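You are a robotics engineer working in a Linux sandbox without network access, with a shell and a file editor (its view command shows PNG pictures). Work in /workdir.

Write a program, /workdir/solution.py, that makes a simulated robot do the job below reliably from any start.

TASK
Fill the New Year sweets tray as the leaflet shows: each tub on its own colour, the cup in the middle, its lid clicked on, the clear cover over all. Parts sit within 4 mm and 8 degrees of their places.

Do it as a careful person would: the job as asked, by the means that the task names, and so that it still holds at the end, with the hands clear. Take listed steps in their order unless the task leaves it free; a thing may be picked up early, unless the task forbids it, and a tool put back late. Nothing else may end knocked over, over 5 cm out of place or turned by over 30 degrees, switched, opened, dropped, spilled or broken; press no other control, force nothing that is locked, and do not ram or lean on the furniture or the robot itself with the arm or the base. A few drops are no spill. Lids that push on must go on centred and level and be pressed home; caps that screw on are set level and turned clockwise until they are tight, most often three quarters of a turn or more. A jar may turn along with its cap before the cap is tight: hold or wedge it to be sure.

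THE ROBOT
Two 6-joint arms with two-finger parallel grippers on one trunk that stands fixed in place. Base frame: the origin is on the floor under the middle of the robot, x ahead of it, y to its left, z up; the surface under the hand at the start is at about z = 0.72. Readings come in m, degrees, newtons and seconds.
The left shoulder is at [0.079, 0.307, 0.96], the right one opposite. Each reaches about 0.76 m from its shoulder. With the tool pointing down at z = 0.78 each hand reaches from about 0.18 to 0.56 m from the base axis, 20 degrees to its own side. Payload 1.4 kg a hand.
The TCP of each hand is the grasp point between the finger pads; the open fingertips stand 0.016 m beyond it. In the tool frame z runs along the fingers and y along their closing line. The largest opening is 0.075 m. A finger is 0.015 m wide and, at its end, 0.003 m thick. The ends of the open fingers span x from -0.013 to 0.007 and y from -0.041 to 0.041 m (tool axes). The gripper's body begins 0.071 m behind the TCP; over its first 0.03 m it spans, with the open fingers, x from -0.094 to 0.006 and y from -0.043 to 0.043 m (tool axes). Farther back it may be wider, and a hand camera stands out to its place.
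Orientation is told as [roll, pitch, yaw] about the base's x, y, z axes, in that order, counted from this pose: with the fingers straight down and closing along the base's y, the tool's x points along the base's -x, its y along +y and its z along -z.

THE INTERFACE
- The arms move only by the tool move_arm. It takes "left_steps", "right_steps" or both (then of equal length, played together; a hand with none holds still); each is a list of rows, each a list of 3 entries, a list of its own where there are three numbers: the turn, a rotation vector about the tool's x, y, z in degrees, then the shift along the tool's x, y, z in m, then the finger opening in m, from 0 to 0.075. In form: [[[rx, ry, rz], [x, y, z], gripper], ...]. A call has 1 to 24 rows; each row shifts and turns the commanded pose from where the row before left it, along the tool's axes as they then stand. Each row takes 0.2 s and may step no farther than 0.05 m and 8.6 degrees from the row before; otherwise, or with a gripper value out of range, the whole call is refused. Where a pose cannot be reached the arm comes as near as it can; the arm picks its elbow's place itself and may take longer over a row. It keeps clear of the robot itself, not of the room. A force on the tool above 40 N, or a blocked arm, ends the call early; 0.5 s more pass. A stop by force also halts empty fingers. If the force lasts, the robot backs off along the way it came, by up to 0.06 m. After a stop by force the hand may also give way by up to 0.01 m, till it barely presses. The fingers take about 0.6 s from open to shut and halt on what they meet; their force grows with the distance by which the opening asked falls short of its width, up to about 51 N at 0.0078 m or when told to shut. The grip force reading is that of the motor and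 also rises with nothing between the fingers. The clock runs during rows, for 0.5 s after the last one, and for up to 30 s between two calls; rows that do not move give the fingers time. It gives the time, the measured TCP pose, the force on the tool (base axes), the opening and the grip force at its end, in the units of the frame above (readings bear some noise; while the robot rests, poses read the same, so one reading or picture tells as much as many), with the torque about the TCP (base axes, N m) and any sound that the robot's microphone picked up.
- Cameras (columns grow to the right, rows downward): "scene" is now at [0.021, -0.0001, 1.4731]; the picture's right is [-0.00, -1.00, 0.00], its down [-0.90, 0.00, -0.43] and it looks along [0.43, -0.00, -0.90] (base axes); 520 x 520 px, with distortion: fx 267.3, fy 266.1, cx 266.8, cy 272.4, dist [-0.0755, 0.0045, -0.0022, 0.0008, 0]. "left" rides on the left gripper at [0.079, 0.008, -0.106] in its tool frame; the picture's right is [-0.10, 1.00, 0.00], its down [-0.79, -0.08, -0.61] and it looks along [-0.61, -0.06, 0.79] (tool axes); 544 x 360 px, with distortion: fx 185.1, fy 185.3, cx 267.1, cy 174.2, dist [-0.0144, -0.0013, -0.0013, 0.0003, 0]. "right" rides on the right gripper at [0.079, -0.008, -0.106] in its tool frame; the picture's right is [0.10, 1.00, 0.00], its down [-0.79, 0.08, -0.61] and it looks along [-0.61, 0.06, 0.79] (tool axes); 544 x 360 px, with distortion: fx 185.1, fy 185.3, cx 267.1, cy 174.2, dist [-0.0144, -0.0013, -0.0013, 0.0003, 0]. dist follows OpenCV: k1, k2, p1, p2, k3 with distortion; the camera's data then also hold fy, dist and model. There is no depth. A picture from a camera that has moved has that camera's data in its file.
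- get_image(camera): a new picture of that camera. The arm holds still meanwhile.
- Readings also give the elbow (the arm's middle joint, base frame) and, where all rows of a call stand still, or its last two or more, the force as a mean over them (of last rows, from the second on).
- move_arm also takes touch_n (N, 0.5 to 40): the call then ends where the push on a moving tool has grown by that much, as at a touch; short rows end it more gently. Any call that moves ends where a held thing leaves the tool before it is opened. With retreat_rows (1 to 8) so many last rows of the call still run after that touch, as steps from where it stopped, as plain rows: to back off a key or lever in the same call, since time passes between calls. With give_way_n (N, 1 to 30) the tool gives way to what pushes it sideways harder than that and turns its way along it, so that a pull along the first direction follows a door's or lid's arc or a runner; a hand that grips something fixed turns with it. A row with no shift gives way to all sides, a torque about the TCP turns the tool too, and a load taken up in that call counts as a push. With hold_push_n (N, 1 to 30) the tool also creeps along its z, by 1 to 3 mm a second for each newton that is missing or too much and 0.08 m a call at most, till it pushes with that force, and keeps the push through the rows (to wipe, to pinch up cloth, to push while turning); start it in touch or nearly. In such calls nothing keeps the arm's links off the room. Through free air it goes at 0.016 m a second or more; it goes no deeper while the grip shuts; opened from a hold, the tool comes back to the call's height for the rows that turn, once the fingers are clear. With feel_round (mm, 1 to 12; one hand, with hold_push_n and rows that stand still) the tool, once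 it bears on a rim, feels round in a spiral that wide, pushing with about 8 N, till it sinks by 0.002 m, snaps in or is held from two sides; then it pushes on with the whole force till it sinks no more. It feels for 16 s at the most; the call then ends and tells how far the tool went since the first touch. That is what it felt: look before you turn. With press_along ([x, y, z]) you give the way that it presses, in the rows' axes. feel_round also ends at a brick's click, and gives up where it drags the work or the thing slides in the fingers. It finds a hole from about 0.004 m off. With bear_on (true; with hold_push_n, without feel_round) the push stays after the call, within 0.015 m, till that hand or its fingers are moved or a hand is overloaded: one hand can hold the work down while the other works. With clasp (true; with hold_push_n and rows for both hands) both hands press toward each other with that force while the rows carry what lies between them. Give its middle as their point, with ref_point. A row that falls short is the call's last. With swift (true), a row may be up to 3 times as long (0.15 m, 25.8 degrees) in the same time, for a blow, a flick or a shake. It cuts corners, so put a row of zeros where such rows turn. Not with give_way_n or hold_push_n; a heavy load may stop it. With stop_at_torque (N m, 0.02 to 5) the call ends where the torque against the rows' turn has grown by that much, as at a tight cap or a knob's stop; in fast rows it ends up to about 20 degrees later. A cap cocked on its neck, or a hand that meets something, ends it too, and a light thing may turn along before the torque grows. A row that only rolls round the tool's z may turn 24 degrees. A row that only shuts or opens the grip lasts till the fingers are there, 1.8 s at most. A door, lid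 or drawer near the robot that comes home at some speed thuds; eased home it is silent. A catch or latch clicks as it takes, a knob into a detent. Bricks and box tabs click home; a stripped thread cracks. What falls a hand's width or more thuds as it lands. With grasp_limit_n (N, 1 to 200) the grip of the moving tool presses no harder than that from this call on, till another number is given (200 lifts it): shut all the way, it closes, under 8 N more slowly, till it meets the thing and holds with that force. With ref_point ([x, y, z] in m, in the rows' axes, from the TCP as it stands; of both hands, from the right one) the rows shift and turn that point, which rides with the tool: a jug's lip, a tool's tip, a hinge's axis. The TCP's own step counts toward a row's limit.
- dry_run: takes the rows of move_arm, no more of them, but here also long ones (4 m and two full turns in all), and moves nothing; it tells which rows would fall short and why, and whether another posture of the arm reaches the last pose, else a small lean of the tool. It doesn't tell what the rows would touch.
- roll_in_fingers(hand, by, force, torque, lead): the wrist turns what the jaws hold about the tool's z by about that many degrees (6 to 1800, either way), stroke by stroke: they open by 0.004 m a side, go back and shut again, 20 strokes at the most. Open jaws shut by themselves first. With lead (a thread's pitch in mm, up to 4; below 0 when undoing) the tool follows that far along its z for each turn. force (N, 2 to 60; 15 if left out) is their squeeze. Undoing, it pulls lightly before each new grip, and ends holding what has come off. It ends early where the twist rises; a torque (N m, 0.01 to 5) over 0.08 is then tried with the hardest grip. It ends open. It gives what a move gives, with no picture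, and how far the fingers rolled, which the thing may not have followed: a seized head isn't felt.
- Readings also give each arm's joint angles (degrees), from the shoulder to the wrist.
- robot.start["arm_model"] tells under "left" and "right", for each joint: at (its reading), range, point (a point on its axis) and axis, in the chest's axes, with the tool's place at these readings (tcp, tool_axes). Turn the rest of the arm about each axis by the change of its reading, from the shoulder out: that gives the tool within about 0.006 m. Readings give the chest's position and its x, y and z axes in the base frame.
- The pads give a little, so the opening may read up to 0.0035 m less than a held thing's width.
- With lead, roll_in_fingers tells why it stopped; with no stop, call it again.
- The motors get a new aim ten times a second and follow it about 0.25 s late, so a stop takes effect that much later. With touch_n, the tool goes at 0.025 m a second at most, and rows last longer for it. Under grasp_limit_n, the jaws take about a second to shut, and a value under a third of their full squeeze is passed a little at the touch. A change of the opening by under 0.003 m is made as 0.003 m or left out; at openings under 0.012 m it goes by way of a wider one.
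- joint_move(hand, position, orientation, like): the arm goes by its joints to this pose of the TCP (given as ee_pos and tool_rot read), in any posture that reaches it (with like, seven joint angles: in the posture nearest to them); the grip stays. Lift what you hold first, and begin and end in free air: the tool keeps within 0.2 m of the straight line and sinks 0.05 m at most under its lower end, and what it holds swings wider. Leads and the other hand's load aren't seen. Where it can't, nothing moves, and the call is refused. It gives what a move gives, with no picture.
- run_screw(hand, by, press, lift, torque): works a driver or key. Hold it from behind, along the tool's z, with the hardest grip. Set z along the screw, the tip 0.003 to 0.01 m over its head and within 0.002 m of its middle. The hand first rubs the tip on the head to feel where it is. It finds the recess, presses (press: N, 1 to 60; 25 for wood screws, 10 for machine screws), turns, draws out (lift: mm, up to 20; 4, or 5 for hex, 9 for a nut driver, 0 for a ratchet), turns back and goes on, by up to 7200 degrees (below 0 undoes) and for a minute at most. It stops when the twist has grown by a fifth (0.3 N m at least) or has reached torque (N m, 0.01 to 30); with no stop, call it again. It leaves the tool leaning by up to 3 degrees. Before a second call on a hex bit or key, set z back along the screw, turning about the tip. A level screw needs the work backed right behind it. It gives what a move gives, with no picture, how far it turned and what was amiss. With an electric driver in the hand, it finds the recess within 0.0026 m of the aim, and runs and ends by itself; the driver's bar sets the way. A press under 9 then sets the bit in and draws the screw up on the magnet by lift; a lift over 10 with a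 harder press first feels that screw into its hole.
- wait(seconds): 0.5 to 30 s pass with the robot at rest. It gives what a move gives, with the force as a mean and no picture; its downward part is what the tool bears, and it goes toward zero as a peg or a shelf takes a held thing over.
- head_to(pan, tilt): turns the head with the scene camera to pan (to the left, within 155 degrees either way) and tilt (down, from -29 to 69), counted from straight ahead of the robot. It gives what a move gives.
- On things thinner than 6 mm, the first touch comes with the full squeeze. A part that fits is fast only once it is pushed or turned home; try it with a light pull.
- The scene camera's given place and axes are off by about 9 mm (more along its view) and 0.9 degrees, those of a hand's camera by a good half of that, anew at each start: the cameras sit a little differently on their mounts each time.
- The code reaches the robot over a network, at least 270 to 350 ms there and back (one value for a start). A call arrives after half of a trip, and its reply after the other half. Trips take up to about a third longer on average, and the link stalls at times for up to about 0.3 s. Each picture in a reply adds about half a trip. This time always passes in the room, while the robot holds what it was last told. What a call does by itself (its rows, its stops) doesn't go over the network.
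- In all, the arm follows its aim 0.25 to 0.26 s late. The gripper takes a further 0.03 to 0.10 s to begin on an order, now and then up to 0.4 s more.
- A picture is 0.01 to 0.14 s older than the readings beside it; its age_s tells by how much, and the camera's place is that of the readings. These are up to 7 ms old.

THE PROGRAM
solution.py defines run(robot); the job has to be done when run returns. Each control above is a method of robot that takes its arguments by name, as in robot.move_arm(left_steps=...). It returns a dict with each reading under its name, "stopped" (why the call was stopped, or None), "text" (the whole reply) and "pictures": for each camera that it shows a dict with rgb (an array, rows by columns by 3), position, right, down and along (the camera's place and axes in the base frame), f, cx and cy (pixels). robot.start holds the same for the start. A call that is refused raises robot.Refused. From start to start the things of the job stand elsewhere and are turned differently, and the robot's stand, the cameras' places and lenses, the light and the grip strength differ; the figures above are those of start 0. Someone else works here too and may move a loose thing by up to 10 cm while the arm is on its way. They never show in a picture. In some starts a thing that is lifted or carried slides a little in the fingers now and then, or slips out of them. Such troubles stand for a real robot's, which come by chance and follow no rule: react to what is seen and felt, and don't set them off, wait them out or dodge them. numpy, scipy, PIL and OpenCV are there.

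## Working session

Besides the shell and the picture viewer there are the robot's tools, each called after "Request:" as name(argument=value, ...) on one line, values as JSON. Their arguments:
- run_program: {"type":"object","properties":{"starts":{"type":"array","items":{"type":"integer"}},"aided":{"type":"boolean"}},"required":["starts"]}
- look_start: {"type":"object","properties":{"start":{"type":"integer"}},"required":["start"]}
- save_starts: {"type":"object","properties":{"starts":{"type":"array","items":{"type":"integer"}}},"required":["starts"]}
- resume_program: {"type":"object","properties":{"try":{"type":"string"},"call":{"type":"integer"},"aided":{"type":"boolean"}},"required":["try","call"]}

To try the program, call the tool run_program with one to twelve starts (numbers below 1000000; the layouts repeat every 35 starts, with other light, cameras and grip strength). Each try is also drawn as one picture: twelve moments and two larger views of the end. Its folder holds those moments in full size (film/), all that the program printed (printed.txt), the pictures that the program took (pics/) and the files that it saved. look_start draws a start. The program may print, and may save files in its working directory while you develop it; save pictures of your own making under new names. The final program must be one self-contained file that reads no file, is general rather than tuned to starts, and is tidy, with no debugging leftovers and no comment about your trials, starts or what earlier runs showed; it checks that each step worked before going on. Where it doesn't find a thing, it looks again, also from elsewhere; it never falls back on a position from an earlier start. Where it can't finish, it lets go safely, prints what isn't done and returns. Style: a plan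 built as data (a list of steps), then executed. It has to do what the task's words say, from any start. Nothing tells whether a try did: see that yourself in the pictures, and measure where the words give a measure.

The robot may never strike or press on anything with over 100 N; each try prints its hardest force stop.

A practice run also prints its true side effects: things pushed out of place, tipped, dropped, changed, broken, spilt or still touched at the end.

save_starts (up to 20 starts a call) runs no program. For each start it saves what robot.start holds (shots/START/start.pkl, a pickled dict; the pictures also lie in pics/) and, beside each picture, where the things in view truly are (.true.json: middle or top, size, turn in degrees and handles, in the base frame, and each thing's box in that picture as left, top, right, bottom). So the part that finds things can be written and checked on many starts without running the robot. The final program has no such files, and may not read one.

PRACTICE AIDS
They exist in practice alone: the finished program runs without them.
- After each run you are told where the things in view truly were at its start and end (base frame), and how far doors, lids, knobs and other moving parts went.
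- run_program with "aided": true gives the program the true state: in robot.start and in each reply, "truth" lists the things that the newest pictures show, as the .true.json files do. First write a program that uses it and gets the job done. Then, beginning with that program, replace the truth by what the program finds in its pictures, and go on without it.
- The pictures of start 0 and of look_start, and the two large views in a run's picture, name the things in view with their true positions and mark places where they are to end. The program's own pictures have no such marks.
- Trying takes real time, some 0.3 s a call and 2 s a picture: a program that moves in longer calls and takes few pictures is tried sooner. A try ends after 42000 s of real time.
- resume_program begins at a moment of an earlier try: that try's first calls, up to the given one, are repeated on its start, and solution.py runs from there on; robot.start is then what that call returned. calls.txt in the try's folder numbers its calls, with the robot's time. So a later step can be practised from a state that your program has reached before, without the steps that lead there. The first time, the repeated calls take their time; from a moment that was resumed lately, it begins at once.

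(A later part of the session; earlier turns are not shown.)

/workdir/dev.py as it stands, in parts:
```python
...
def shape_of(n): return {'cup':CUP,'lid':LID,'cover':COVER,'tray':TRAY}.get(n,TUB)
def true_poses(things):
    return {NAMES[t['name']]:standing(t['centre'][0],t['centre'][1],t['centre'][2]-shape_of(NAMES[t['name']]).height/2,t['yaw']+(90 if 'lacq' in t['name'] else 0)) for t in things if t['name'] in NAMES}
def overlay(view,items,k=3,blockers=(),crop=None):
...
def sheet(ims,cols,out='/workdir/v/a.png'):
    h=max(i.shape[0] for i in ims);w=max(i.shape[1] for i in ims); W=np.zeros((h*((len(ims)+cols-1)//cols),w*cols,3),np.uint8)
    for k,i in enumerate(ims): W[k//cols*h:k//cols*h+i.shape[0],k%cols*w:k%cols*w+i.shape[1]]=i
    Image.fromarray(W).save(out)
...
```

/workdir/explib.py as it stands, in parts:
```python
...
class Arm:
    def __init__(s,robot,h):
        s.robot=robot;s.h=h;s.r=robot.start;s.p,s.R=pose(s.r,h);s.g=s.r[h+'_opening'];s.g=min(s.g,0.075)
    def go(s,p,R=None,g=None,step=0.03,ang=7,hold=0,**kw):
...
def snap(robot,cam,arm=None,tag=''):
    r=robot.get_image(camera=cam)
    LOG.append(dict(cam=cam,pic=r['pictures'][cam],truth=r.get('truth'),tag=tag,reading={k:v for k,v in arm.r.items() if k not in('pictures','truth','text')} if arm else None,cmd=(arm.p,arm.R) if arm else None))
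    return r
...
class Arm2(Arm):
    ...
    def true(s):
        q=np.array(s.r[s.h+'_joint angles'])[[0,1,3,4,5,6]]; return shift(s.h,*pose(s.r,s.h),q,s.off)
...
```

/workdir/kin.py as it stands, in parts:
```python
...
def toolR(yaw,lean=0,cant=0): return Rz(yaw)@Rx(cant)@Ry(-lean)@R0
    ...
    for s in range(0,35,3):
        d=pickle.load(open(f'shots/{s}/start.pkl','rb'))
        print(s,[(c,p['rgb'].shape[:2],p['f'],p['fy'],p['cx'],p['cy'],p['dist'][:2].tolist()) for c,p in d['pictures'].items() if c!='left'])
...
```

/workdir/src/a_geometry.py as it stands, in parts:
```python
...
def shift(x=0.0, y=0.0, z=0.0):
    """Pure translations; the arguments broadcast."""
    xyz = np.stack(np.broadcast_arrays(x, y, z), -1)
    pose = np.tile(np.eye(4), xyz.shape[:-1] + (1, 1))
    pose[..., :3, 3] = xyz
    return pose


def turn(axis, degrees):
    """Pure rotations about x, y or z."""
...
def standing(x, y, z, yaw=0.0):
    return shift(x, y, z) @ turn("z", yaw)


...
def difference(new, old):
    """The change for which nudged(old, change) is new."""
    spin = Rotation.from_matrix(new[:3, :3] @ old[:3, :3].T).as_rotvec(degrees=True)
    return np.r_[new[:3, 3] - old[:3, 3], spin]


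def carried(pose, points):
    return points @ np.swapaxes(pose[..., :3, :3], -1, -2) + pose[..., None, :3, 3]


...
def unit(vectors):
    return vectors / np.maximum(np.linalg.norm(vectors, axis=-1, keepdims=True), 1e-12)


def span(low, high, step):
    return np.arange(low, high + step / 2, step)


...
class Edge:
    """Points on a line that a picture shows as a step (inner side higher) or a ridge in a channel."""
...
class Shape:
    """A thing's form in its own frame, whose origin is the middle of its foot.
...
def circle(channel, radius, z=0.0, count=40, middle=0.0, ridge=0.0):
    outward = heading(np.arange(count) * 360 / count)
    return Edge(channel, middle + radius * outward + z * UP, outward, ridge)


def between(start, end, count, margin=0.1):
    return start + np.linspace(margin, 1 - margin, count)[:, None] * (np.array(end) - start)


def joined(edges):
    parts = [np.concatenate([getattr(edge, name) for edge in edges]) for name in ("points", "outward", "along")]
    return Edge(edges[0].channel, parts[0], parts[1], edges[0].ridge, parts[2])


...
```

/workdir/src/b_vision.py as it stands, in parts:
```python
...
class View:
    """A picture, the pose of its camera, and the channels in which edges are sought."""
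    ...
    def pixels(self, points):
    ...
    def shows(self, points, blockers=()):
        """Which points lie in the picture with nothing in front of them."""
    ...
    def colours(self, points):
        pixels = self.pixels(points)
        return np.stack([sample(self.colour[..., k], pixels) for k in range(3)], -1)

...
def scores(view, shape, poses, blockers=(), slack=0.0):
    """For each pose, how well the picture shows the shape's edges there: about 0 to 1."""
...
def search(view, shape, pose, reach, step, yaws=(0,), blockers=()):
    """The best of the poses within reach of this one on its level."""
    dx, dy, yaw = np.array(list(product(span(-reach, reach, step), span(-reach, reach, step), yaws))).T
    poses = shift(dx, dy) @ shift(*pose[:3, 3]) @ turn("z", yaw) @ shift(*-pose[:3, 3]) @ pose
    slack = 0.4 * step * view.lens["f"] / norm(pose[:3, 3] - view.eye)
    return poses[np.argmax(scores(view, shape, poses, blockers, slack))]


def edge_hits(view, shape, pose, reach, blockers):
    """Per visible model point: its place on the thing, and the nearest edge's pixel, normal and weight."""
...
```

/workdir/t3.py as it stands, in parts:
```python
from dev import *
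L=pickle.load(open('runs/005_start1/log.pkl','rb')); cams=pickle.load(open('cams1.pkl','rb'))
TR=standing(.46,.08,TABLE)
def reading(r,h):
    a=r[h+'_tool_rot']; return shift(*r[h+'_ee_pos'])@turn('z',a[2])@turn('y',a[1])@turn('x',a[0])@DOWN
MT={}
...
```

View /workdir/v/a.png

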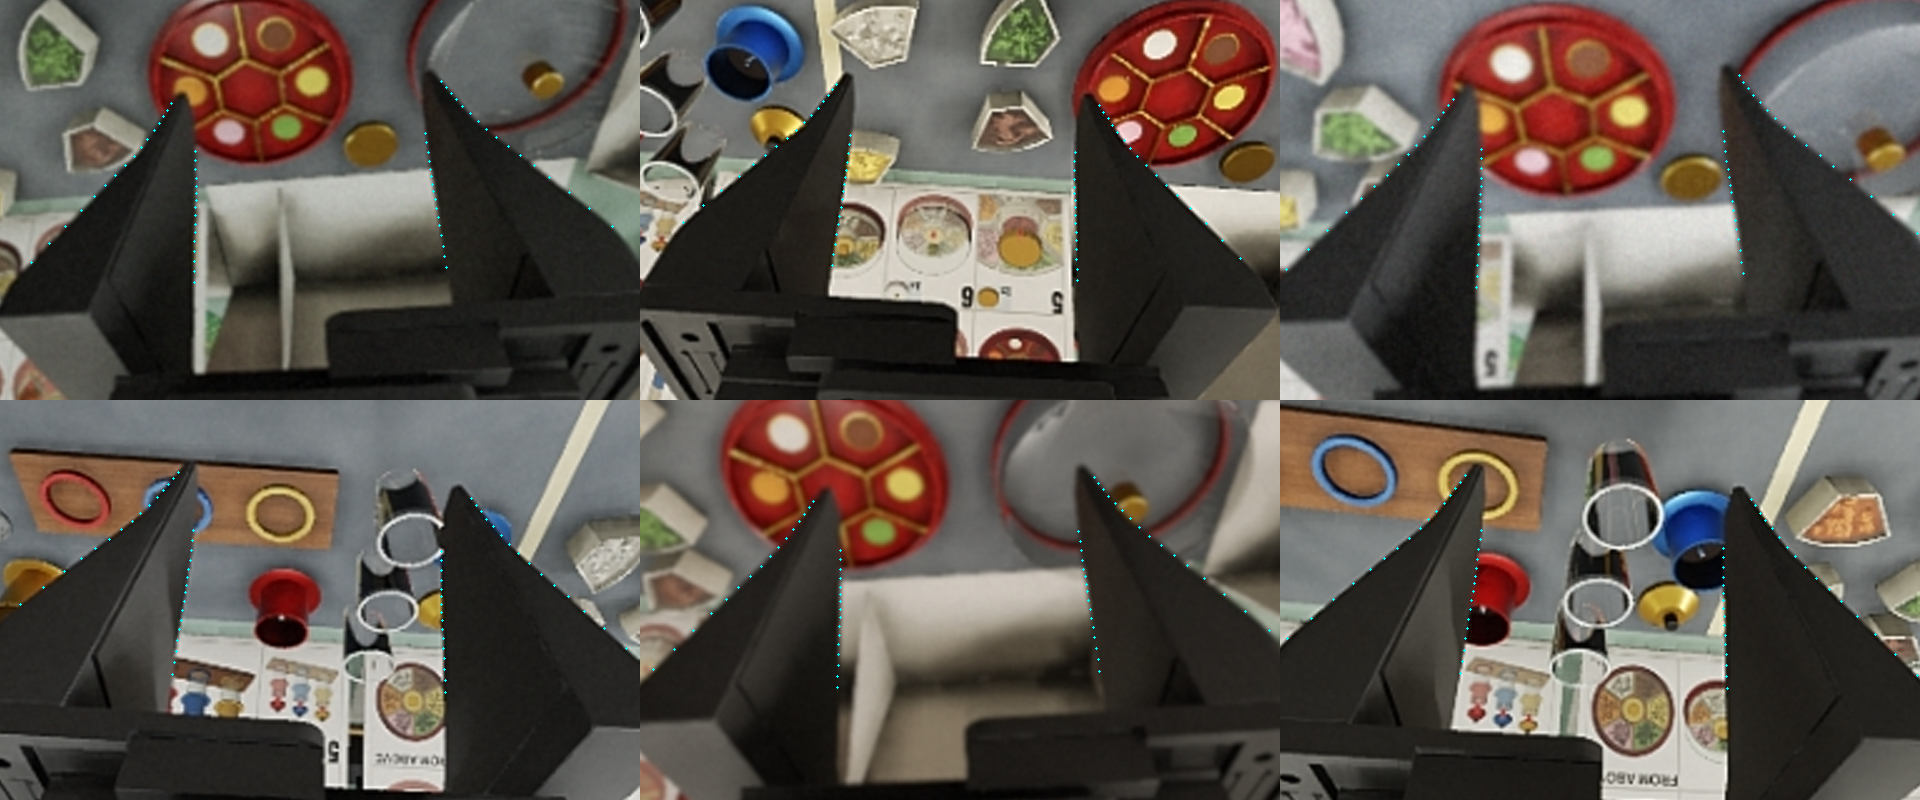

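```bash
cd /workdir && cat > t4.py <<'E'
from dev import *
L=pickle.load(open('runs/005_start1/log.pkl','rb')); MT=pickle.load(open('mt1.pkl','rb'))
def chain(x):
    x=x*1e-3
    # outer edge from the root to the tip, then the inner edge back up
    return np.array([[x[0],x[1],-.05],[x[0],x[2],-.03],[x[0],x[3],-.015],[x[0],x[4],0],[x[0],x[5],x[6]],[x[0]-.002,x[7],x[6]+.001],[x[8],x[7],x[6]],[x[9],x[7],-.002],[x[10],x[7],-.025]])
def fingers(x,op):
    E=[]; K0=chain(x)
    for s in (-1,1):
        K=(K0+[0,op/2,0])*[1,s,1]
        for j,(a,b) in enumerate(zip(K,K[1:])):
            n=2 if j==4 else 5; o=[0,s,0.] if j<4 else [0,0,1.] if j==4 else [0,-s,0.]
            E.append(Edge('dark',between(a,b,n,0.3 if j==4 else .1),np.tile(o,(n,1)),0,np.tile(unit(b-a),(n,1))))
    return Shape(None,[],[joined(E)],[])
x=np.array([7,24,16,10,6,3.5,15,0.5,-11,-24,-40.]); x0=x.copy()
D=[]
for h in SIDE:
    e=[e for e in L if e['cam']==h and e['tag']=='tray']; pic=dict(e[0]['pic'],rgb=np.max([a['pic']['rgb'] for a in e[::3]],0)); v=View(pic); v.pose=MT[h][1]; D.append((v,0.075,6))
for e in L:
    if e['tag']!='open' or e['reading'][e['cam']+'_opening']<0.025: continue
    v=View(e['pic']); v.pose=MT[e['cam']][1]; D.append((v,e['reading'][e['cam']+'_opening'],1))
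print([d[1] for d in D])
for reach in (5,3,2,2):
    H=[edge_hits(v,fingers(x,o),np.eye(4),reach,()) for v,o,w in D]
    f=lambda x:np.concatenate([((v.pixels(fingers(x,o).lines[0].points)-h[1])*h[2]).sum(1)*h[3]*w**.5 for (v,o,w),h in zip(D,H)]+[(x-x0)*0.3])
    r=least_squares(f,x,loss='cauchy',f_scale=1); x=r.x; print(np.round(x,1),np.median(abs(r.fun[r.fun!=0])))
print(np.round(chain(x)*1e3,1).tolist())
F=fingers(x,0.075); R={'left':[],'right':[]}; ims=[overlay(v,[(F,np.eye(4))],4,crop=480)[230:-230] for v,o,w in D[:2]]
for v,o,w in D[:2]: p,q=fit(v,F,np.eye(4),[.005]*3+[.3]*3); print(np.round(difference(p,np.eye(4))*[1e3,1e3,1e3,1,1,1],2),q)
def reading(r,h):
    a=r[h+'_tool_rot']; return shift(*r[h+'_ee_pos'])@turn('z',a[2])@turn('y',a[1])@turn('x',a[0])@DOWN
for s in range(35):
    d=pickle.load(open(f'shots/{s}/start.pkl','rb'))
    for h in R:
        v=View(d['pictures'][h]); v.pose=inverse(reading(d,h))@v.pose
        G=[shift(*a) for a in product(span(-.009,.009,.0015),span(-.009,.009,.0015),span(-.009,.009,.003))]; p=G[np.argmax(scores(v,F,np.array(G),slack=.7))]
        p,q=fit(v,F,p,[.005]*3+[.6]*3,prior=np.eye(4)); R[h].append(np.r_[difference(p,np.eye(4))*[1e3,1e3,1e3,1,1,1],q])
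        if s==2: ims.append(overlay(v,[(F,p)],4,crop=480)[230:-230])
for h in R: print(h,np.round(np.mean(R[h],0),2),np.round(np.std(R[h],0),2),np.round(np.min(R[h],0),1),np.round(np.max(R[h],0),1),np.round(R[h][1],2),sep='\n')
sheet(ims,2)
E
python t4.py
```

```text
[0.075, 0.075, 0.0751, 0.06, 0.0449, 0.0299, 0.0748, 0.0751, 0.06, 0.0449, 0.0299, 0.0751]
[  6.5  25.   16.7  10.    6.    3.2  18.2   1.2  -8.8 -23.7 -35.8] 0.34049821570761857
[  6.4  25.   16.8  10.    6.1   3.1  18.1   1.1  -7.9 -23.2 -36.2] 0.2952035059496496
[  6.5  24.9  16.8   9.9   6.    3.1  17.9   1.1  -7.6 -23.2 -35.9] 0.26722820520082646
[  6.5  25.   16.8   9.9   6.    3.1  18.    1.1  -7.5 -23.3 -35.9] 0.2632789464013598
[[6.5, 25.0, -50.0], [6.5, 16.8, -30.0], [6.5, 9.9, -15.0], [6.5, 6.0, 0.0], [6.5, 3.1, 18.0], [4.5, 1.1, 19.0], [-7.5, 1.1, 18.0], [-23.3, 1.1, -2.0], [-35.9, 1.1, -25.0]]
[ 0.34 -0.04 -0.45  0.01 -0.09 -0.11] 1.0
[-0.22 -0.19  0.04 -0.02 -0.01  0.02] 1.0
left
[-0.28  0.12 -1.18 -0.03  0.35 -0.04  0.84]
[3.71 4.03 4.42 0.24 0.26 0.21 0.1 ]
[ -6.8  -7.8 -14.1  -0.5  -0.2  -0.4   0.4]
[8.7 7.3 7.  0.4 1.1 0.6 1. ]
[-5.35  6.24  2.85 -0.15  0.33 -0.2   0.86]
right
[ 0.64 -0.18  0.55  0.1   0.33  0.13  0.85]
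[3.74 3.58 5.4  0.28 0.2  0.17 0.06]
[-8.6 -6.7 -9.  -0.4 -0.2 -0.2  0.7]
[ 8.1  7.1 15.6  0.9  0.8  0.4  1. ]
[-5.22  0.47  6.05  0.09  0.61  0.19  0.83]
```

View /workdir/v/a.png

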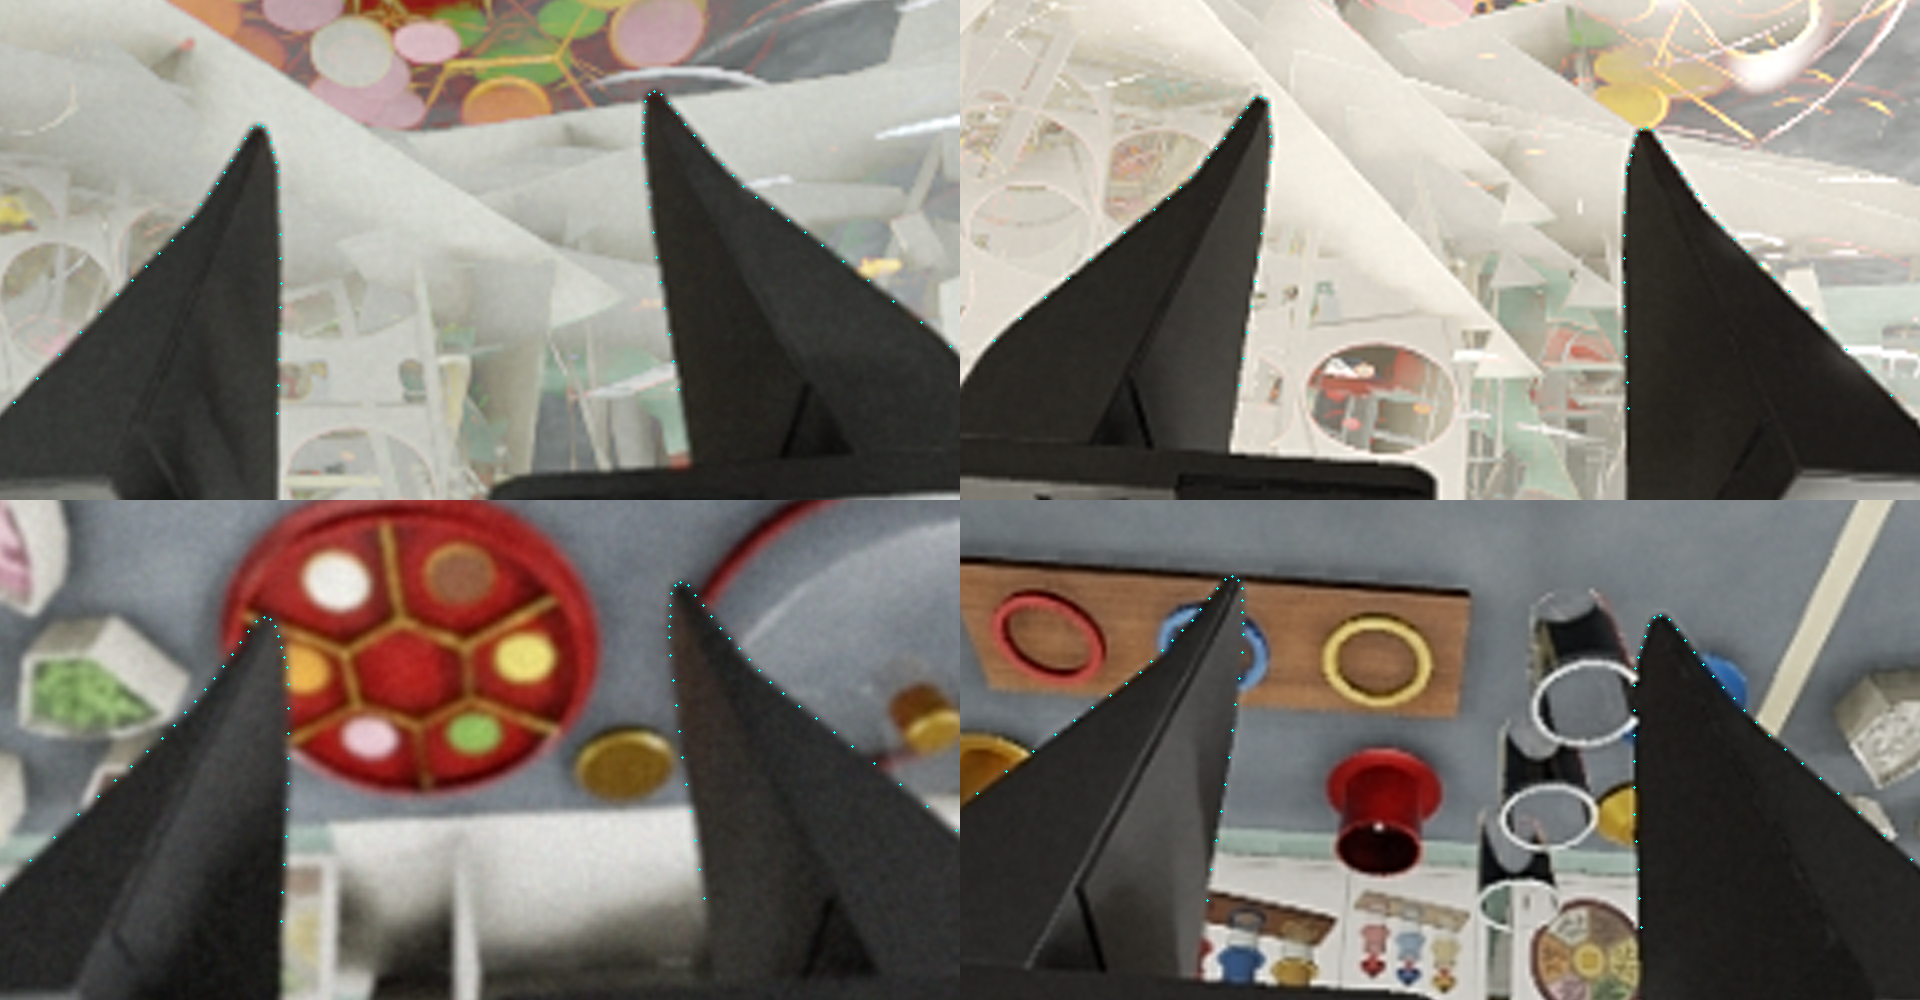

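```bash
cd /workdir && cat > t5.py <<'E'
from dev import *
X,Y=span(.12,.84,.004),span(-.7,.7,.004); CELLS=np.stack(np.meshgrid(X,Y,[TABLE],indexing='ij'),-1)[:,:,0]
L=pickle.load(open('runs/005_start1/log.pkl','rb'))
pics=[L[0]['pic']]+[pickle.load(open(f'shots/{s}/start.pkl','rb'))['pictures']['scene'] for s in (0,6,10,13,16,21,28)]
ims=[]
for p in pics:
    v=View(p); c=v.colours(CELLS); mid=c[(CELLS[...,0]>.25)&(CELLS[...,0]<.55)&(abs(CELLS[...,1])<.35)]
    m=np.median(mid,0); d=c-m; d=cv2.GaussianBlur(d,(0,0),1); l=d.mean(-1); ch=norm(d-l[...,None],axis=-1)
    mat=(ch<0.06)&(l>-.55)&(l<.3)
    im=(np.exp(c)-12).clip(0,255).astype(np.uint8); im2=im.copy(); im2[mat]=im2[mat]*[0,1,0]; print(np.round(np.exp(m)-12),p['f'])
    ims+=[cv2.resize(a[::-1,::-1],None,fx=1.4,fy=1.4) for a in (im,im2)]
sheet(ims,4)
E
python t5.py
```

```text
[92. 91. 88.] 285.6
[128. 120. 118.] 267.3
[96. 91. 86.] 260.9
[99. 96. 94.] 297.5
[131. 132. 131.] 277.8
[142. 144. 145.] 314.1
[119. 116. 110.] 277.3
[97. 96. 97.] 317.1
```

View /workdir/v/a.png

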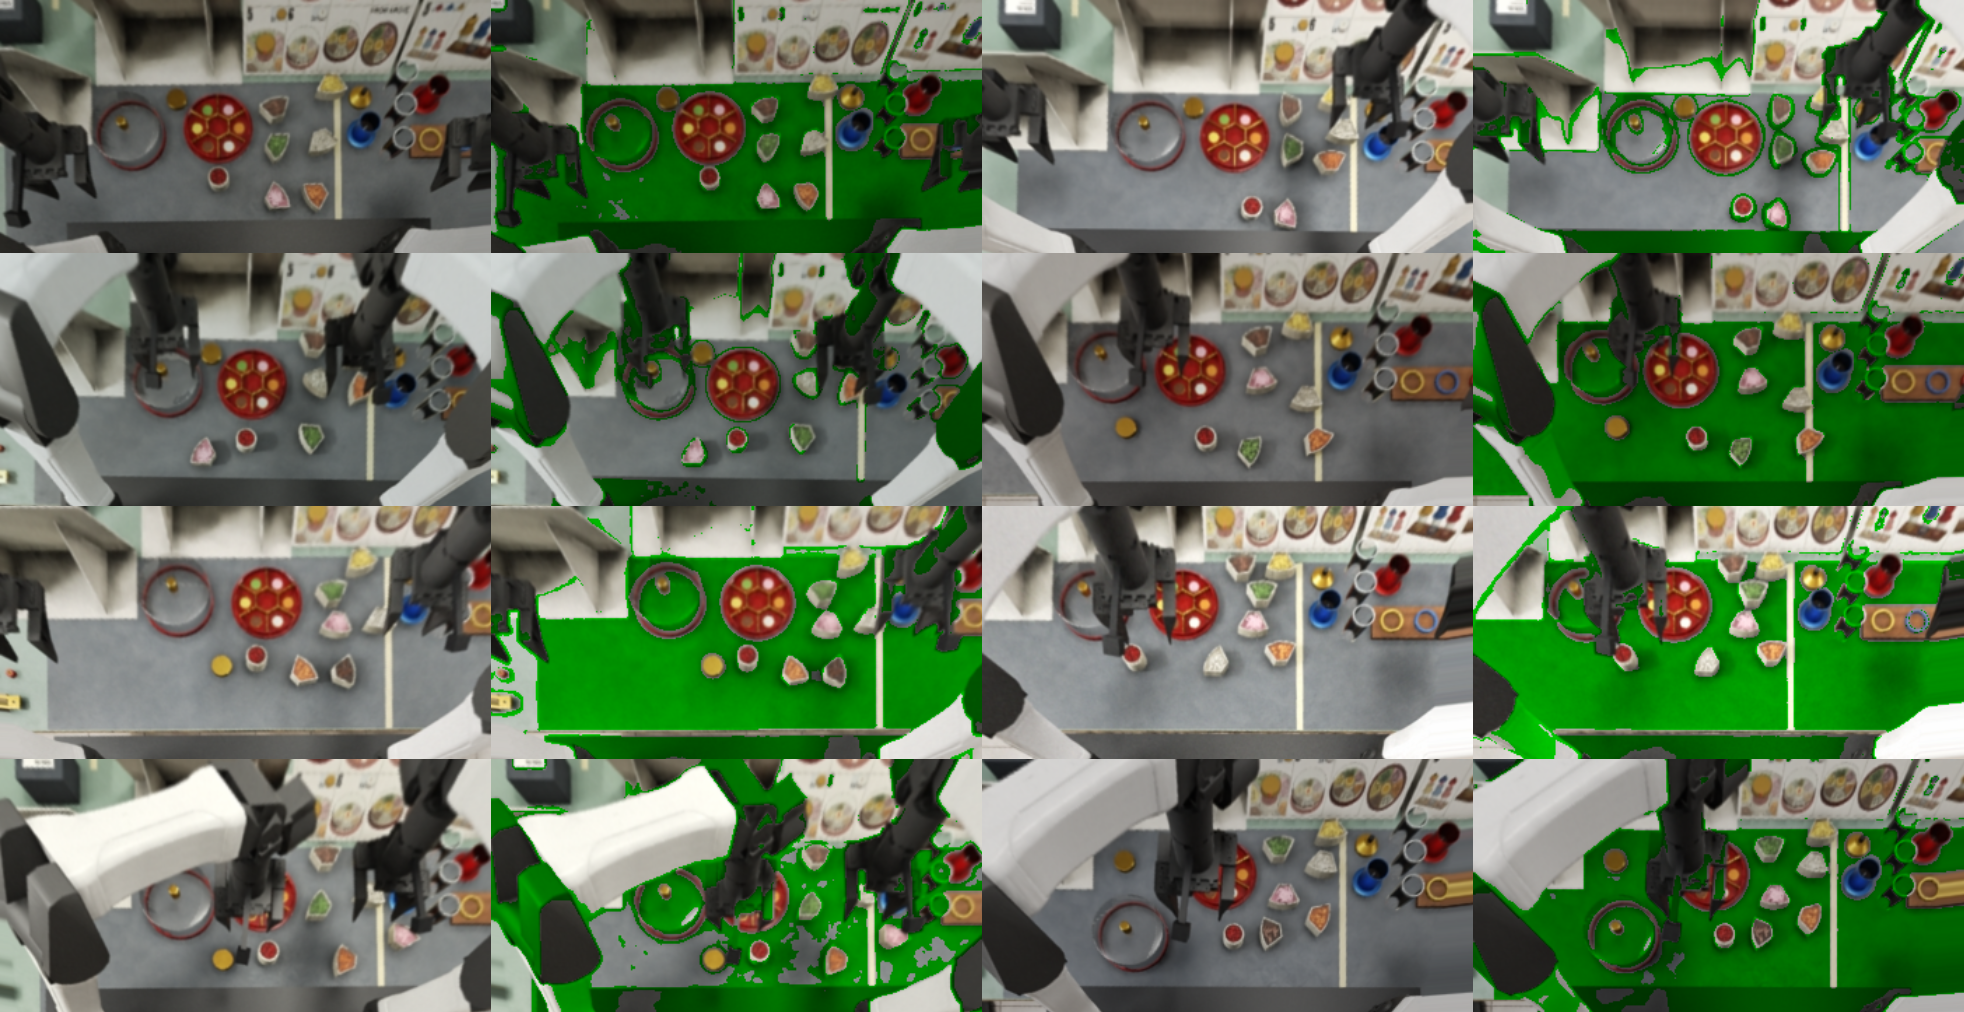

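```bash
cd /workdir && cat > t6.py <<'E'
from dev import *
X,Y=span(.12,.84,.004),span(-.7,.7,.004); CELLS=np.stack(np.meshgrid(X,Y,[TABLE],indexing='ij'),-1)[:,:,0]
def tint(c): return np.stack([c[...,0]-c[...,1],c[...,2]-c[...,1],c.mean(-1)],-1)
def matcol(v):
    P=CELLS[(CELLS[...,0]>.22)&(CELLS[...,0]<.58)&(abs(CELLS[...,1])<.4)][::5]; t=tint(v.colours(P[v.shows(P)]))
    t=t[(abs(t[:,:2])<0.3).all(1)&(t[:,2]>4.2)]/[.03,.03,.15]; c=t[::10]
    k=(norm(t[:,None]-c,axis=-1)<1); return t[k[:,k.sum(0).argmax()]].mean(0)*[.03,.03,.15]
IN=np.array([[x,y,.034] for x in span(-.018,.02,.004) for y in span(-.03,.03,.004) if abs(y)<(x+.0604)*.577-.011])
R={};M=[];A={}
for s in range(35):
    d=pickle.load(open(f'shots/{s}/start.pkl','rb'))
    for cam in ('scene','left','right'):
        v=View(d['pictures'][cam]); T=true_poses(json.load(open(f'shots/{s}/pics/000_{cam}.true.json'))['things'])
        try: m=matcol(v)
        except Exception as e: continue
        if cam=='scene': M.append(m)
        for n,p in T.items():
            sh=shape_of(n)
            if not v.shows(p[None,:3,3])[0]: continue
            p=search(v,sh,p,0.021 if cam=='scene' else 0.03,0.003); p,q=fit(v,sh,p,[.01,.01,.002,.5,.5,5],reaches=(2,2) if cam=='scene' else (4,3,2))
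            A.setdefault((cam=='scene',sh is TUB and 'tub' or n),[]).append([q,scores(v,sh,p[None])[0]])
            if q<0.75: continue
            if sh is TUB: R.setdefault((cam=='scene',n),[]).append(np.median(tint(v.colours(carried(p,IN))),0)-m)
            if sh is CUP or sh is LID: R.setdefault((cam=='scene',n),[]).append(np.median(tint(v.colours(carried(p,circle('',.012,sh.height).points))),0)-m)
            if sh is COVER: R.setdefault((cam=='scene',n),[]).append(np.median(tint(v.colours(carried(p,circle('',.006,sh.height).points))),0)-m)
            if sh is TRAY:
                for k in range(6): R.setdefault((cam=='scene','spot%d'%k),[]).append(np.median(tint(v.colours(carried(p,circle('',.006,middle=SPOTS[k]).points))),0)-m)
print(np.round(np.mean(M,0),2),np.round(np.std(M,0),2),np.round(np.min(M,0),2),np.round(np.max(M,0),2))
for k in sorted(R): print(k,len(R[k]),np.round(np.median(R[k],0),2),np.round(np.percentile(R[k],5,axis=0),2),np.round(np.percentile(R[k],95,axis=0),2))
for k in sorted(A): print(k,len(A[k]),np.round(np.percentile(A[k],[10,25,50,90],axis=0),2).T.tolist())
E
time python t6.py
```

```text
[-0.02  0.01  4.84] [0.03 0.03 0.1 ] [-0.09 -0.05  4.62] [0.06 0.08 5.05]
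(False, 'brown') 5 [ 0.23 -0.14 -0.26] [ 0.21 -0.15 -0.5 ] [ 0.24 -0.12 -0.19]
(False, 'cover') 2 [ 0.24 -0.9  -0.17] [ 0.23 -0.92 -0.19] [ 0.25 -0.88 -0.15]
(False, 'cup') 33 [ 1.04 -0.08 -0.55] [ 0.93 -0.09 -0.76] [ 1.13 -0.07 -0.48]
(False, 'green') 24 [-0.14 -0.42 -0.18] [-0.15 -0.46 -0.3 ] [-0.12 -0.39 -0.09]
(False, 'lid') 41 [ 0.33 -1.   -0.6 ] [ 0.11 -1.05 -0.78] [ 0.36 -0.44  0.34]
(False, 'orange') 25 [ 0.36 -0.39 -0.03] [ 0.31 -0.42 -0.14] [ 0.43 -0.35  0.06]
(False, 'pink') 31 [0.19 0.02 0.31] [ 0.15 -0.01  0.22] [0.25 0.04 0.46]
(False, 'spot0') 40 [-0.16 -0.68  0.04] [-0.21 -0.73 -0.01] [-0.04 -0.56  0.09]
(False, 'spot1') 40 [ 0.09 -0.61  0.3 ] [ 0.05 -0.7   0.24] [ 0.11 -0.51  0.37]
(False, 'spot2') 40 [ 0.44 -0.32 -0.29] [ 0.38 -0.34 -0.36] [ 0.46 -0.29 -0.23]
(False, 'spot3') 40 [ 0.04 -0.05  0.53] [ 0.01 -0.08  0.45] [ 0.06 -0.01  0.61]
(False, 'spot4') 40 [ 0.33 -0.77  0.07] [ 0.24 -0.83 -0.4 ] [ 0.38 -0.59  0.12]
(False, 'spot5') 40 [0.17 0.01 0.45] [ 0.09 -0.02  0.31] [0.19 0.04 0.54]
(False, 'white') 8 [ 0.05 -0.09  0.31] [ 0.04 -0.11  0.2 ] [ 0.05 -0.07  0.4 ]
(False, 'yellow') 4 [ 0.12 -0.53  0.15] [ 0.11 -0.56  0.11] [ 0.13 -0.5   0.21]
(True, 'brown') 10 [ 0.26 -0.16 -0.22] [ 0.23 -0.16 -0.48] [ 0.26 -0.14 -0.18]
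(True, 'cup') 15 [ 1.08 -0.08 -0.58] [ 1.01 -0.09 -0.76] [ 1.12 -0.08 -0.52]
(True, 'green') 24 [-0.15 -0.46 -0.17] [-0.16 -0.49 -0.33] [-0.14 -0.42 -0.09]
(True, 'lid') 12 [ 0.25 -1.   -0.13] [ 0.14 -1.04 -0.52] [ 0.33 -0.81  0.28]
(True, 'orange') 21 [ 0.42 -0.41 -0.  ] [ 0.35 -0.44 -0.13] [ 0.47 -0.38  0.05]
(True, 'pink') 17 [0.21 0.01 0.37] [ 0.18 -0.01  0.26] [0.26 0.03 0.46]
(True, 'spot0') 20 [-0.16 -0.68  0.04] [-0.19 -0.73 -0.08] [-0.09 -0.43  0.09]
(True, 'spot1') 20 [ 0.1  -0.64  0.31] [ 0.07 -0.71 -0.56] [ 0.13 -0.17  0.41]
(True, 'spot2') 20 [ 0.45 -0.34 -0.33] [ 0.43 -0.36 -0.39] [ 0.47 -0.32 -0.29]
(True, 'spot3') 20 [ 0.04 -0.05  0.58] [ 0.02 -0.08  0.52] [ 0.06 -0.02  0.66]
(True, 'spot4') 20 [ 0.36 -0.78  0.09] [ 0.3  -0.8   0.03] [ 0.43 -0.75  0.13]
(True, 'spot5') 20 [0.19 0.02 0.5 ] [ 0.16 -0.01  0.44] [0.22 0.04 0.57]
(True, 'white') 1 [ 0.05 -0.09  0.4 ] [ 0.05 -0.09  0.4 ] [ 0.05 -0.09  0.4 ]
(True, 'yellow') 3 [ 0.13 -0.56  0.17] [ 0.13 -0.61  0.11] [ 0.15 -0.53  0.27]
(False, 'cover') 63 [[0.29, 0.37, 0.5, 0.68], [0.19, 0.29, 0.4, 0.65]]
(False, 'cup') 65 [[0.15, 0.56, 0.75, 0.92], [0.16, 0.36, 0.58, 0.85]]
(False, 'lid') 67 [[0.36, 0.55, 0.8, 1.0], [0.41, 0.68, 0.87, 0.95]]
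(False, 'tray') 69 [[0.5, 0.63, 0.77, 0.86], [0.45, 0.61, 0.71, 0.78]]
(False, 'tub') 406 [[0.15, 0.29, 0.54, 0.89], [0.09, 0.17, 0.35, 0.71]]
(True, 'cover') 35 [[0.36, 0.45, 0.5, 0.69], [0.32, 0.39, 0.52, 0.62]]
(True, 'cup') 35 [[0.61, 0.67, 0.73, 0.86], [0.36, 0.43, 0.52, 0.69]]
(True, 'lid') 35 [[0.0, 0.0, 0.33, 1.0], [0.04, 0.09, 0.34, 0.99]]
(True, 'tray') 35 [[0.55, 0.67, 0.76, 0.85], [0.5, 0.6, 0.72, 0.78]]
(True, 'tub') 210 [[0.3, 0.47, 0.68, 0.87], [0.18, 0.3, 0.47, 0.67]]
real	0m27.464s
user	0m26.902s
sys	0m0.478s
```

```bash
cd /workdir && cp solution.py exp007.py && cat > solution.py <<'E'
import sys; sys.path.insert(0,'/workdir')
from explib import *
def run(robot):
    L=Arm(robot,'left'); L.go([0.17,0.47,0.93],toolR(50))
    A=Arm(robot,'right'); A.go([0.35,-0.15,0.93],toolR(0)); out=[]
    for y in (-0.02,-0.2,-0.42):
      for z in (0.74,0.78,0.82,0.86):
        for yaw,lean in ((0,0),(0,20),(0,-15),(80,0),(-50,0)):
            p,R=A.p,A.R; T=toolR(yaw,lean); q=np.array([0.34,y,z])
            rows=[[np.degrees(Rot.from_matrix(R.T@T).as_rotvec()).tolist(),(R.T@(q-p)).tolist(),0.07]]+[[[0,0,0],(T.T@[-0.008,0,0]).tolist(),0.07]]*23
            r=robot.dry_run(right_steps=rows); out.append((y,z,yaw,lean,r['text'][:600]))
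    pickle.dump(out,open('probe.pkl','wb')); print(out[0])
E
```

```text
(no output)
```

Request:
run_program(starts=[1], aided=true)

```text
start 1: the program ran to its end; ended at 28 s after 62 calls; force stops 0; side effects: none; picture: runs/008_start1/film.png
truly, at the start (base frame, m): lacquer sweets tray middle [0.46, 0.08, 0.729], turned -90.0 degrees; candied kumquat tub middle [0.26, -0.193, 0.737], turned 121.0 degrees; coconut ribbon tub middle [0.251, -0.082, 0.737], turned -57.0 degrees; pumpkin seed tub middle [0.398, -0.084, 0.737], turned -119.0 degrees; candied ginger tub middle [0.565, -0.239, 0.737], turned -179.0 degrees; candied tamarind tub middle [0.5, -0.082, 0.737], turned 14.0 degrees; lotus seed tub middle [0.408, -0.212, 0.737], turned -161.0 degrees; melon seed cup middle [0.306, 0.078, 0.743], turned 34.0 degrees; clear tray cover middle [0.441, 0.328, 0.759], turned -91.0 degrees; gold cup lid middle [0.545, 0.198, 0.725], turned 180.0 degrees; blue phin cup middle [0.44, -0.33, 0.75], turned -90.0 degrees; small coffee glass middle [0.387, -0.41, 0.759], turned -90.0 degrees; gold phin lid middle [0.545, -0.33, 0.737], turned -90.0 degrees; small coffee glass middle [0.475, -0.415, 0.759], turned -90.0 degrees; lantern leaflet middle [0.686, 0.22, 0.853], turned 90.0 degrees
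truly, at the end (base frame, m): lacquer sweets tray middle [0.46, 0.08, 0.729], turned -90.0 degrees; candied kumquat tub middle [0.26, -0.193, 0.737], turned 121.0 degrees; coconut ribbon tub middle [0.251, -0.082, 0.737], turned -57.0 degrees; pumpkin seed tub middle [0.398, -0.084, 0.737], turned -119.0 degrees; candied ginger tub middle [0.565, -0.239, 0.737], turned -179.0 degrees; candied tamarind tub middle [0.5, -0.082, 0.737], turned 14.0 degrees; lotus seed tub middle [0.408, -0.212, 0.737], turned -161.0 degrees; melon seed cup middle [0.306, 0.078, 0.743], turned 34.0 degrees; clear tray cover middle [0.441, 0.328, 0.759], turned -91.0 degrees; gold cup lid middle [0.545, 0.198, 0.725], turned 180.0 degrees; blue phin cup middle [0.44, -0.33, 0.75], turned -90.0 degrees; small coffee glass middle [0.387, -0.41, 0.759], turned -90.0 degrees; gold phin lid middle [0.545, -0.33, 0.737], turned -90.0 degrees; small coffee glass middle [0.475, -0.415, 0.759], turned -90.0 degrees; sweets tray leaflet middle [0.708, -0.204, 0.853], turned -90.0 degrees; small coffee glass middle [0.563, -0.42, 0.759], turned -90.0 degrees
(-0.02, 0.74, 0, 0, "right hand would fall short: row 12, 13, 14, 15, 16, 17, 18, 19, 20, 21, 22, 23, 24 (row 12: the arm would meet the robot's body; short by 0.01 m and 0.0 degrees; no clear posture reaches the last pose from here; it does with the tool turned by [0.0, 15.0, 0.0] degrees about the base axes)")
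```

```bash
cd /workdir && python - <<'E'
from dev import *
import re
for y,z,yaw,lean,t in pickle.load(open('runs/008_start1/probe.pkl','rb')):
    m=re.search(r'row (\d+)',t)
    if not m: print(y,z,yaw,lean,'free'); continue
    k=int(m.group(1)); x=0.34-0.008*(k-1); P=standing(x+.004,y,z,yaw)@turn('y',-lean)@DOWN
    cam,body,wr=carried(P,np.array([[.079,-.008,-.106],[-.094,0,-.085],[-.045,0,-.166]]))
    print(y,z,yaw,lean,'x %.3f'%x,'cam',np.round(cam[[0,2]],3),'body',np.round(body[[0,2]],3),'wr',np.round(wr[[0,2]],3),t[t.index('(')+7:][:34])
E
```

```text
-0.02 0.74 0 0 x 0.252 cam [0.177 0.846] body [0.35  0.825] wr [0.301 0.906] : the arm would meet the robot's b
-0.02 0.74 0 20 x 0.292 cam [0.186 0.813] body [0.355 0.852] wr [0.282 0.911]  the arm would meet the robot's bo
-0.02 0.74 0 -15 free
-0.02 0.74 80 0 x 0.220 cam [0.218 0.846] body [0.24  0.825] wr [0.232 0.906] : the arm would meet the robot's b
-0.02 0.74 -50 0 x 0.228 cam [0.175 0.846] body [0.292 0.825] wr [0.261 0.906] : the arm would meet the robot's b
-0.02 0.78 0 0 x 0.164 cam [0.089 0.886] body [0.262 0.865] wr [0.213 0.946] : the arm would meet the robot's b
-0.02 0.78 0 20 x 0.292 cam [0.186 0.853] body [0.355 0.892] wr [0.282 0.951]  the arm would meet the robot's bo
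-0.02 0.78 0 -15 x 0.156 cam [0.111 0.903] body [0.273 0.838] wr [0.246 0.929] : the arm would meet the robot's b
-0.02 0.78 80 0 x 0.220 cam [0.218 0.886] body [0.24  0.865] wr [0.232 0.946] : the arm would meet the robot's b
-0.02 0.78 -50 0 x 0.204 cam [0.151 0.886] body [0.268 0.865] wr [0.237 0.946] : the arm would meet the robot's b
-0.02 0.82 0 0 x 0.164 cam [0.089 0.926] body [0.262 0.905] wr [0.213 0.986] : the arm would meet the robot's b
-0.02 0.82 0 20 x 0.180 cam [0.074 0.893] body [0.243 0.932] wr [0.17  0.991] : the arm would meet the robot's b
-0.02 0.82 0 -15 x 0.164 cam [0.119 0.943] body [0.281 0.878] wr [0.254 0.969] : the arm would meet the robot's b
-0.02 0.82 80 0 x 0.212 cam [0.21  0.926] body [0.232 0.905] wr [0.224 0.986] : the arm would meet the robot's b
-0.02 0.82 -50 0 x 0.204 cam [0.151 0.926] body [0.268 0.905] wr [0.237 0.986] : the arm would meet the robot's b
-0.02 0.86 0 0 x 0.164 cam [0.089 0.966] body [0.262 0.945] wr [0.213 1.026] : the arm would meet the robot's b
-0.02 0.86 0 20 x 0.164 cam [0.058 0.933] body [0.227 0.972] wr [0.154 1.031] : the arm would meet the robot's b
-0.02 0.86 0 -15 x 0.164 cam [0.119 0.983] body [0.281 0.918] wr [0.254 1.009] : the arm would meet the robot's b
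-0.02 0.86 80 0 x 0.196 cam [0.194 0.966] body [0.216 0.945] wr [0.208 1.026] : the arm would meet the robot's b
-0.02 0.86 -50 0 x 0.188 cam [0.135 0.966] body [0.252 0.945] wr [0.221 1.026] : the arm would meet the robot's b
-0.2 0.74 0 0 x 0.252 cam [0.177 0.846] body [0.35  0.825] wr [0.301 0.906] : the arm would meet the robot's b
-0.2 0.74 0 20 x 0.292 cam [0.186 0.813] body [0.355 0.852] wr [0.282 0.911]  the arm would meet the robot's bo
-0.2 0.74 0 -15 free
-0.2 0.74 80 0 x 0.220 cam [0.218 0.846] body [0.24  0.825] wr [0.232 0.906] : the arm would meet the robot's b
-0.2 0.74 -50 0 x 0.228 cam [0.175 0.846] body [0.292 0.825] wr [0.261 0.906] : the arm would meet the robot's b
-0.2 0.78 0 0 x 0.164 cam [0.089 0.886] body [0.262 0.865] wr [0.213 0.946] : the arm would meet the robot's b
-0.2 0.78 0 20 x 0.292 cam [0.186 0.853] body [0.355 0.892] wr [0.282 0.951]  the arm would meet the robot's bo
-0.2 0.78 0 -15 x 0.156 cam [0.111 0.903] body [0.273 0.838] wr [0.246 0.929] : the arm would meet the robot's b
-0.2 0.78 80 0 x 0.220 cam [0.218 0.886] body [0.24  0.865] wr [0.232 0.946] : the arm would meet the robot's b
-0.2 0.78 -50 0 x 0.204 cam [0.151 0.886] body [0.268 0.865] wr [0.237 0.946] : the arm would meet the robot's b
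-0.2 0.82 0 0 x 0.164 cam [0.089 0.926] body [0.262 0.905] wr [0.213 0.986] : the arm would meet the robot's b
-0.2 0.82 0 20 x 0.196 cam [0.09  0.893] body [0.259 0.932] wr [0.186 0.991] : the arm would meet the robot's b
-0.2 0.82 0 -15 x 0.164 cam [0.119 0.943] body [0.281 0.878] wr [0.254 0.969] : the arm would meet the robot's b
-0.2 0.82 80 0 x 0.212 cam [0.21  0.926] body [0.232 0.905] wr [0.224 0.986] : the arm would meet the robot's b
-0.2 0.82 -50 0 x 0.204 cam [0.151 0.926] body [0.268 0.905] wr [0.237 0.986] : the arm would meet the robot's b
-0.2 0.86 0 0 x 0.164 cam [0.089 0.966] body [0.262 0.945] wr [0.213 1.026] : the arm would meet the robot's b
-0.2 0.86 0 20 x 0.164 cam [0.058 0.933] body [0.227 0.972] wr [0.154 1.031] : the arm would meet the robot's b
-0.2 0.86 0 -15 x 0.164 cam [0.119 0.983] body [0.281 0.918] wr [0.254 1.009] : the arm would meet the robot's b
-0.2 0.86 80 0 x 0.204 cam [0.202 0.966] body [0.224 0.945] wr [0.216 1.026] : the arm would meet the robot's b
-0.2 0.86 -50 0 x 0.188 cam [0.135 0.966] body [0.252 0.945] wr [0.221 1.026] : the arm would meet the robot's b
-0.42 0.74 0 0 x 0.252 cam [0.177 0.846] body [0.35  0.825] wr [0.301 0.906] : the arm would meet the robot's b
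-0.42 0.74 0 20 x 0.292 cam [0.186 0.813] body [0.355 0.852] wr [0.282 0.911]  the arm would meet the robot's bo
-0.42 0.74 0 -15 free
-0.42 0.74 80 0 x 0.220 cam [0.218 0.846] body [0.24  0.825] wr [0.232 0.906] : the arm would meet the robot's b
-0.42 0.74 -50 0 x 0.236 cam [0.183 0.846] body [0.3   0.825] wr [0.269 0.906] : the arm would meet the robot's b
-0.42 0.78 0 0 x 0.164 cam [0.089 0.886] body [0.262 0.865] wr [0.213 0.946] : the arm would meet the robot's b
-0.42 0.78 0 20 x 0.292 cam [0.186 0.853] body [0.355 0.892] wr [0.282 0.951]  the arm would meet the robot's bo
-0.42 0.78 0 -15 x 0.156 cam [0.111 0.903] body [0.273 0.838] wr [0.246 0.929] : the arm would meet the robot's b
-0.42 0.78 80 0 x 0.220 cam [0.218 0.886] body [0.24  0.865] wr [0.232 0.946] : the arm would meet the robot's b
-0.42 0.78 -50 0 x 0.180 cam [0.127 0.886] body [0.244 0.865] wr [0.213 0.946] : the arm would meet the robot's b
-0.42 0.82 0 0 x 0.164 cam [0.089 0.926] body [0.262 0.905] wr [0.213 0.986] : the arm would meet the robot's b
-0.42 0.82 0 20 x 0.172 cam [0.066 0.893] body [0.235 0.932] wr [0.162 0.991] : the arm would meet the robot's b
-0.42 0.82 0 -15 x 0.164 cam [0.119 0.943] body [0.281 0.878] wr [0.254 0.969] : the arm would meet the robot's b
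-0.42 0.82 80 0 x 0.212 cam [0.21  0.926] body [0.232 0.905] wr [0.224 0.986] : the arm would meet the robot's b
-0.42 0.82 -50 0 x 0.172 cam [0.119 0.926] body [0.236 0.905] wr [0.205 0.986] : the arm would meet the robot's b
-0.42 0.86 0 0 x 0.164 cam [0.089 0.966] body [0.262 0.945] wr [0.213 1.026] : the arm would meet the robot's b
-0.42 0.86 0 20 x 0.164 cam [0.058 0.933] body [0.227 0.972] wr [0.154 1.031] : the arm would meet the robot's b
-0.42 0.86 0 -15 x 0.164 cam [0.119 0.983] body [0.281 0.918] wr [0.254 1.009] : the arm would meet the robot's b
-0.42 0.86 80 0 x 0.204 cam [0.202 0.966] body [0.224 0.945] wr [0.216 1.026] : the arm would meet the robot's b
-0.42 0.86 -50 0 x 0.164 cam [0.111 0.966] body [0.228 0.945] wr [0.197 1.026] : the arm would meet the robot's b
```

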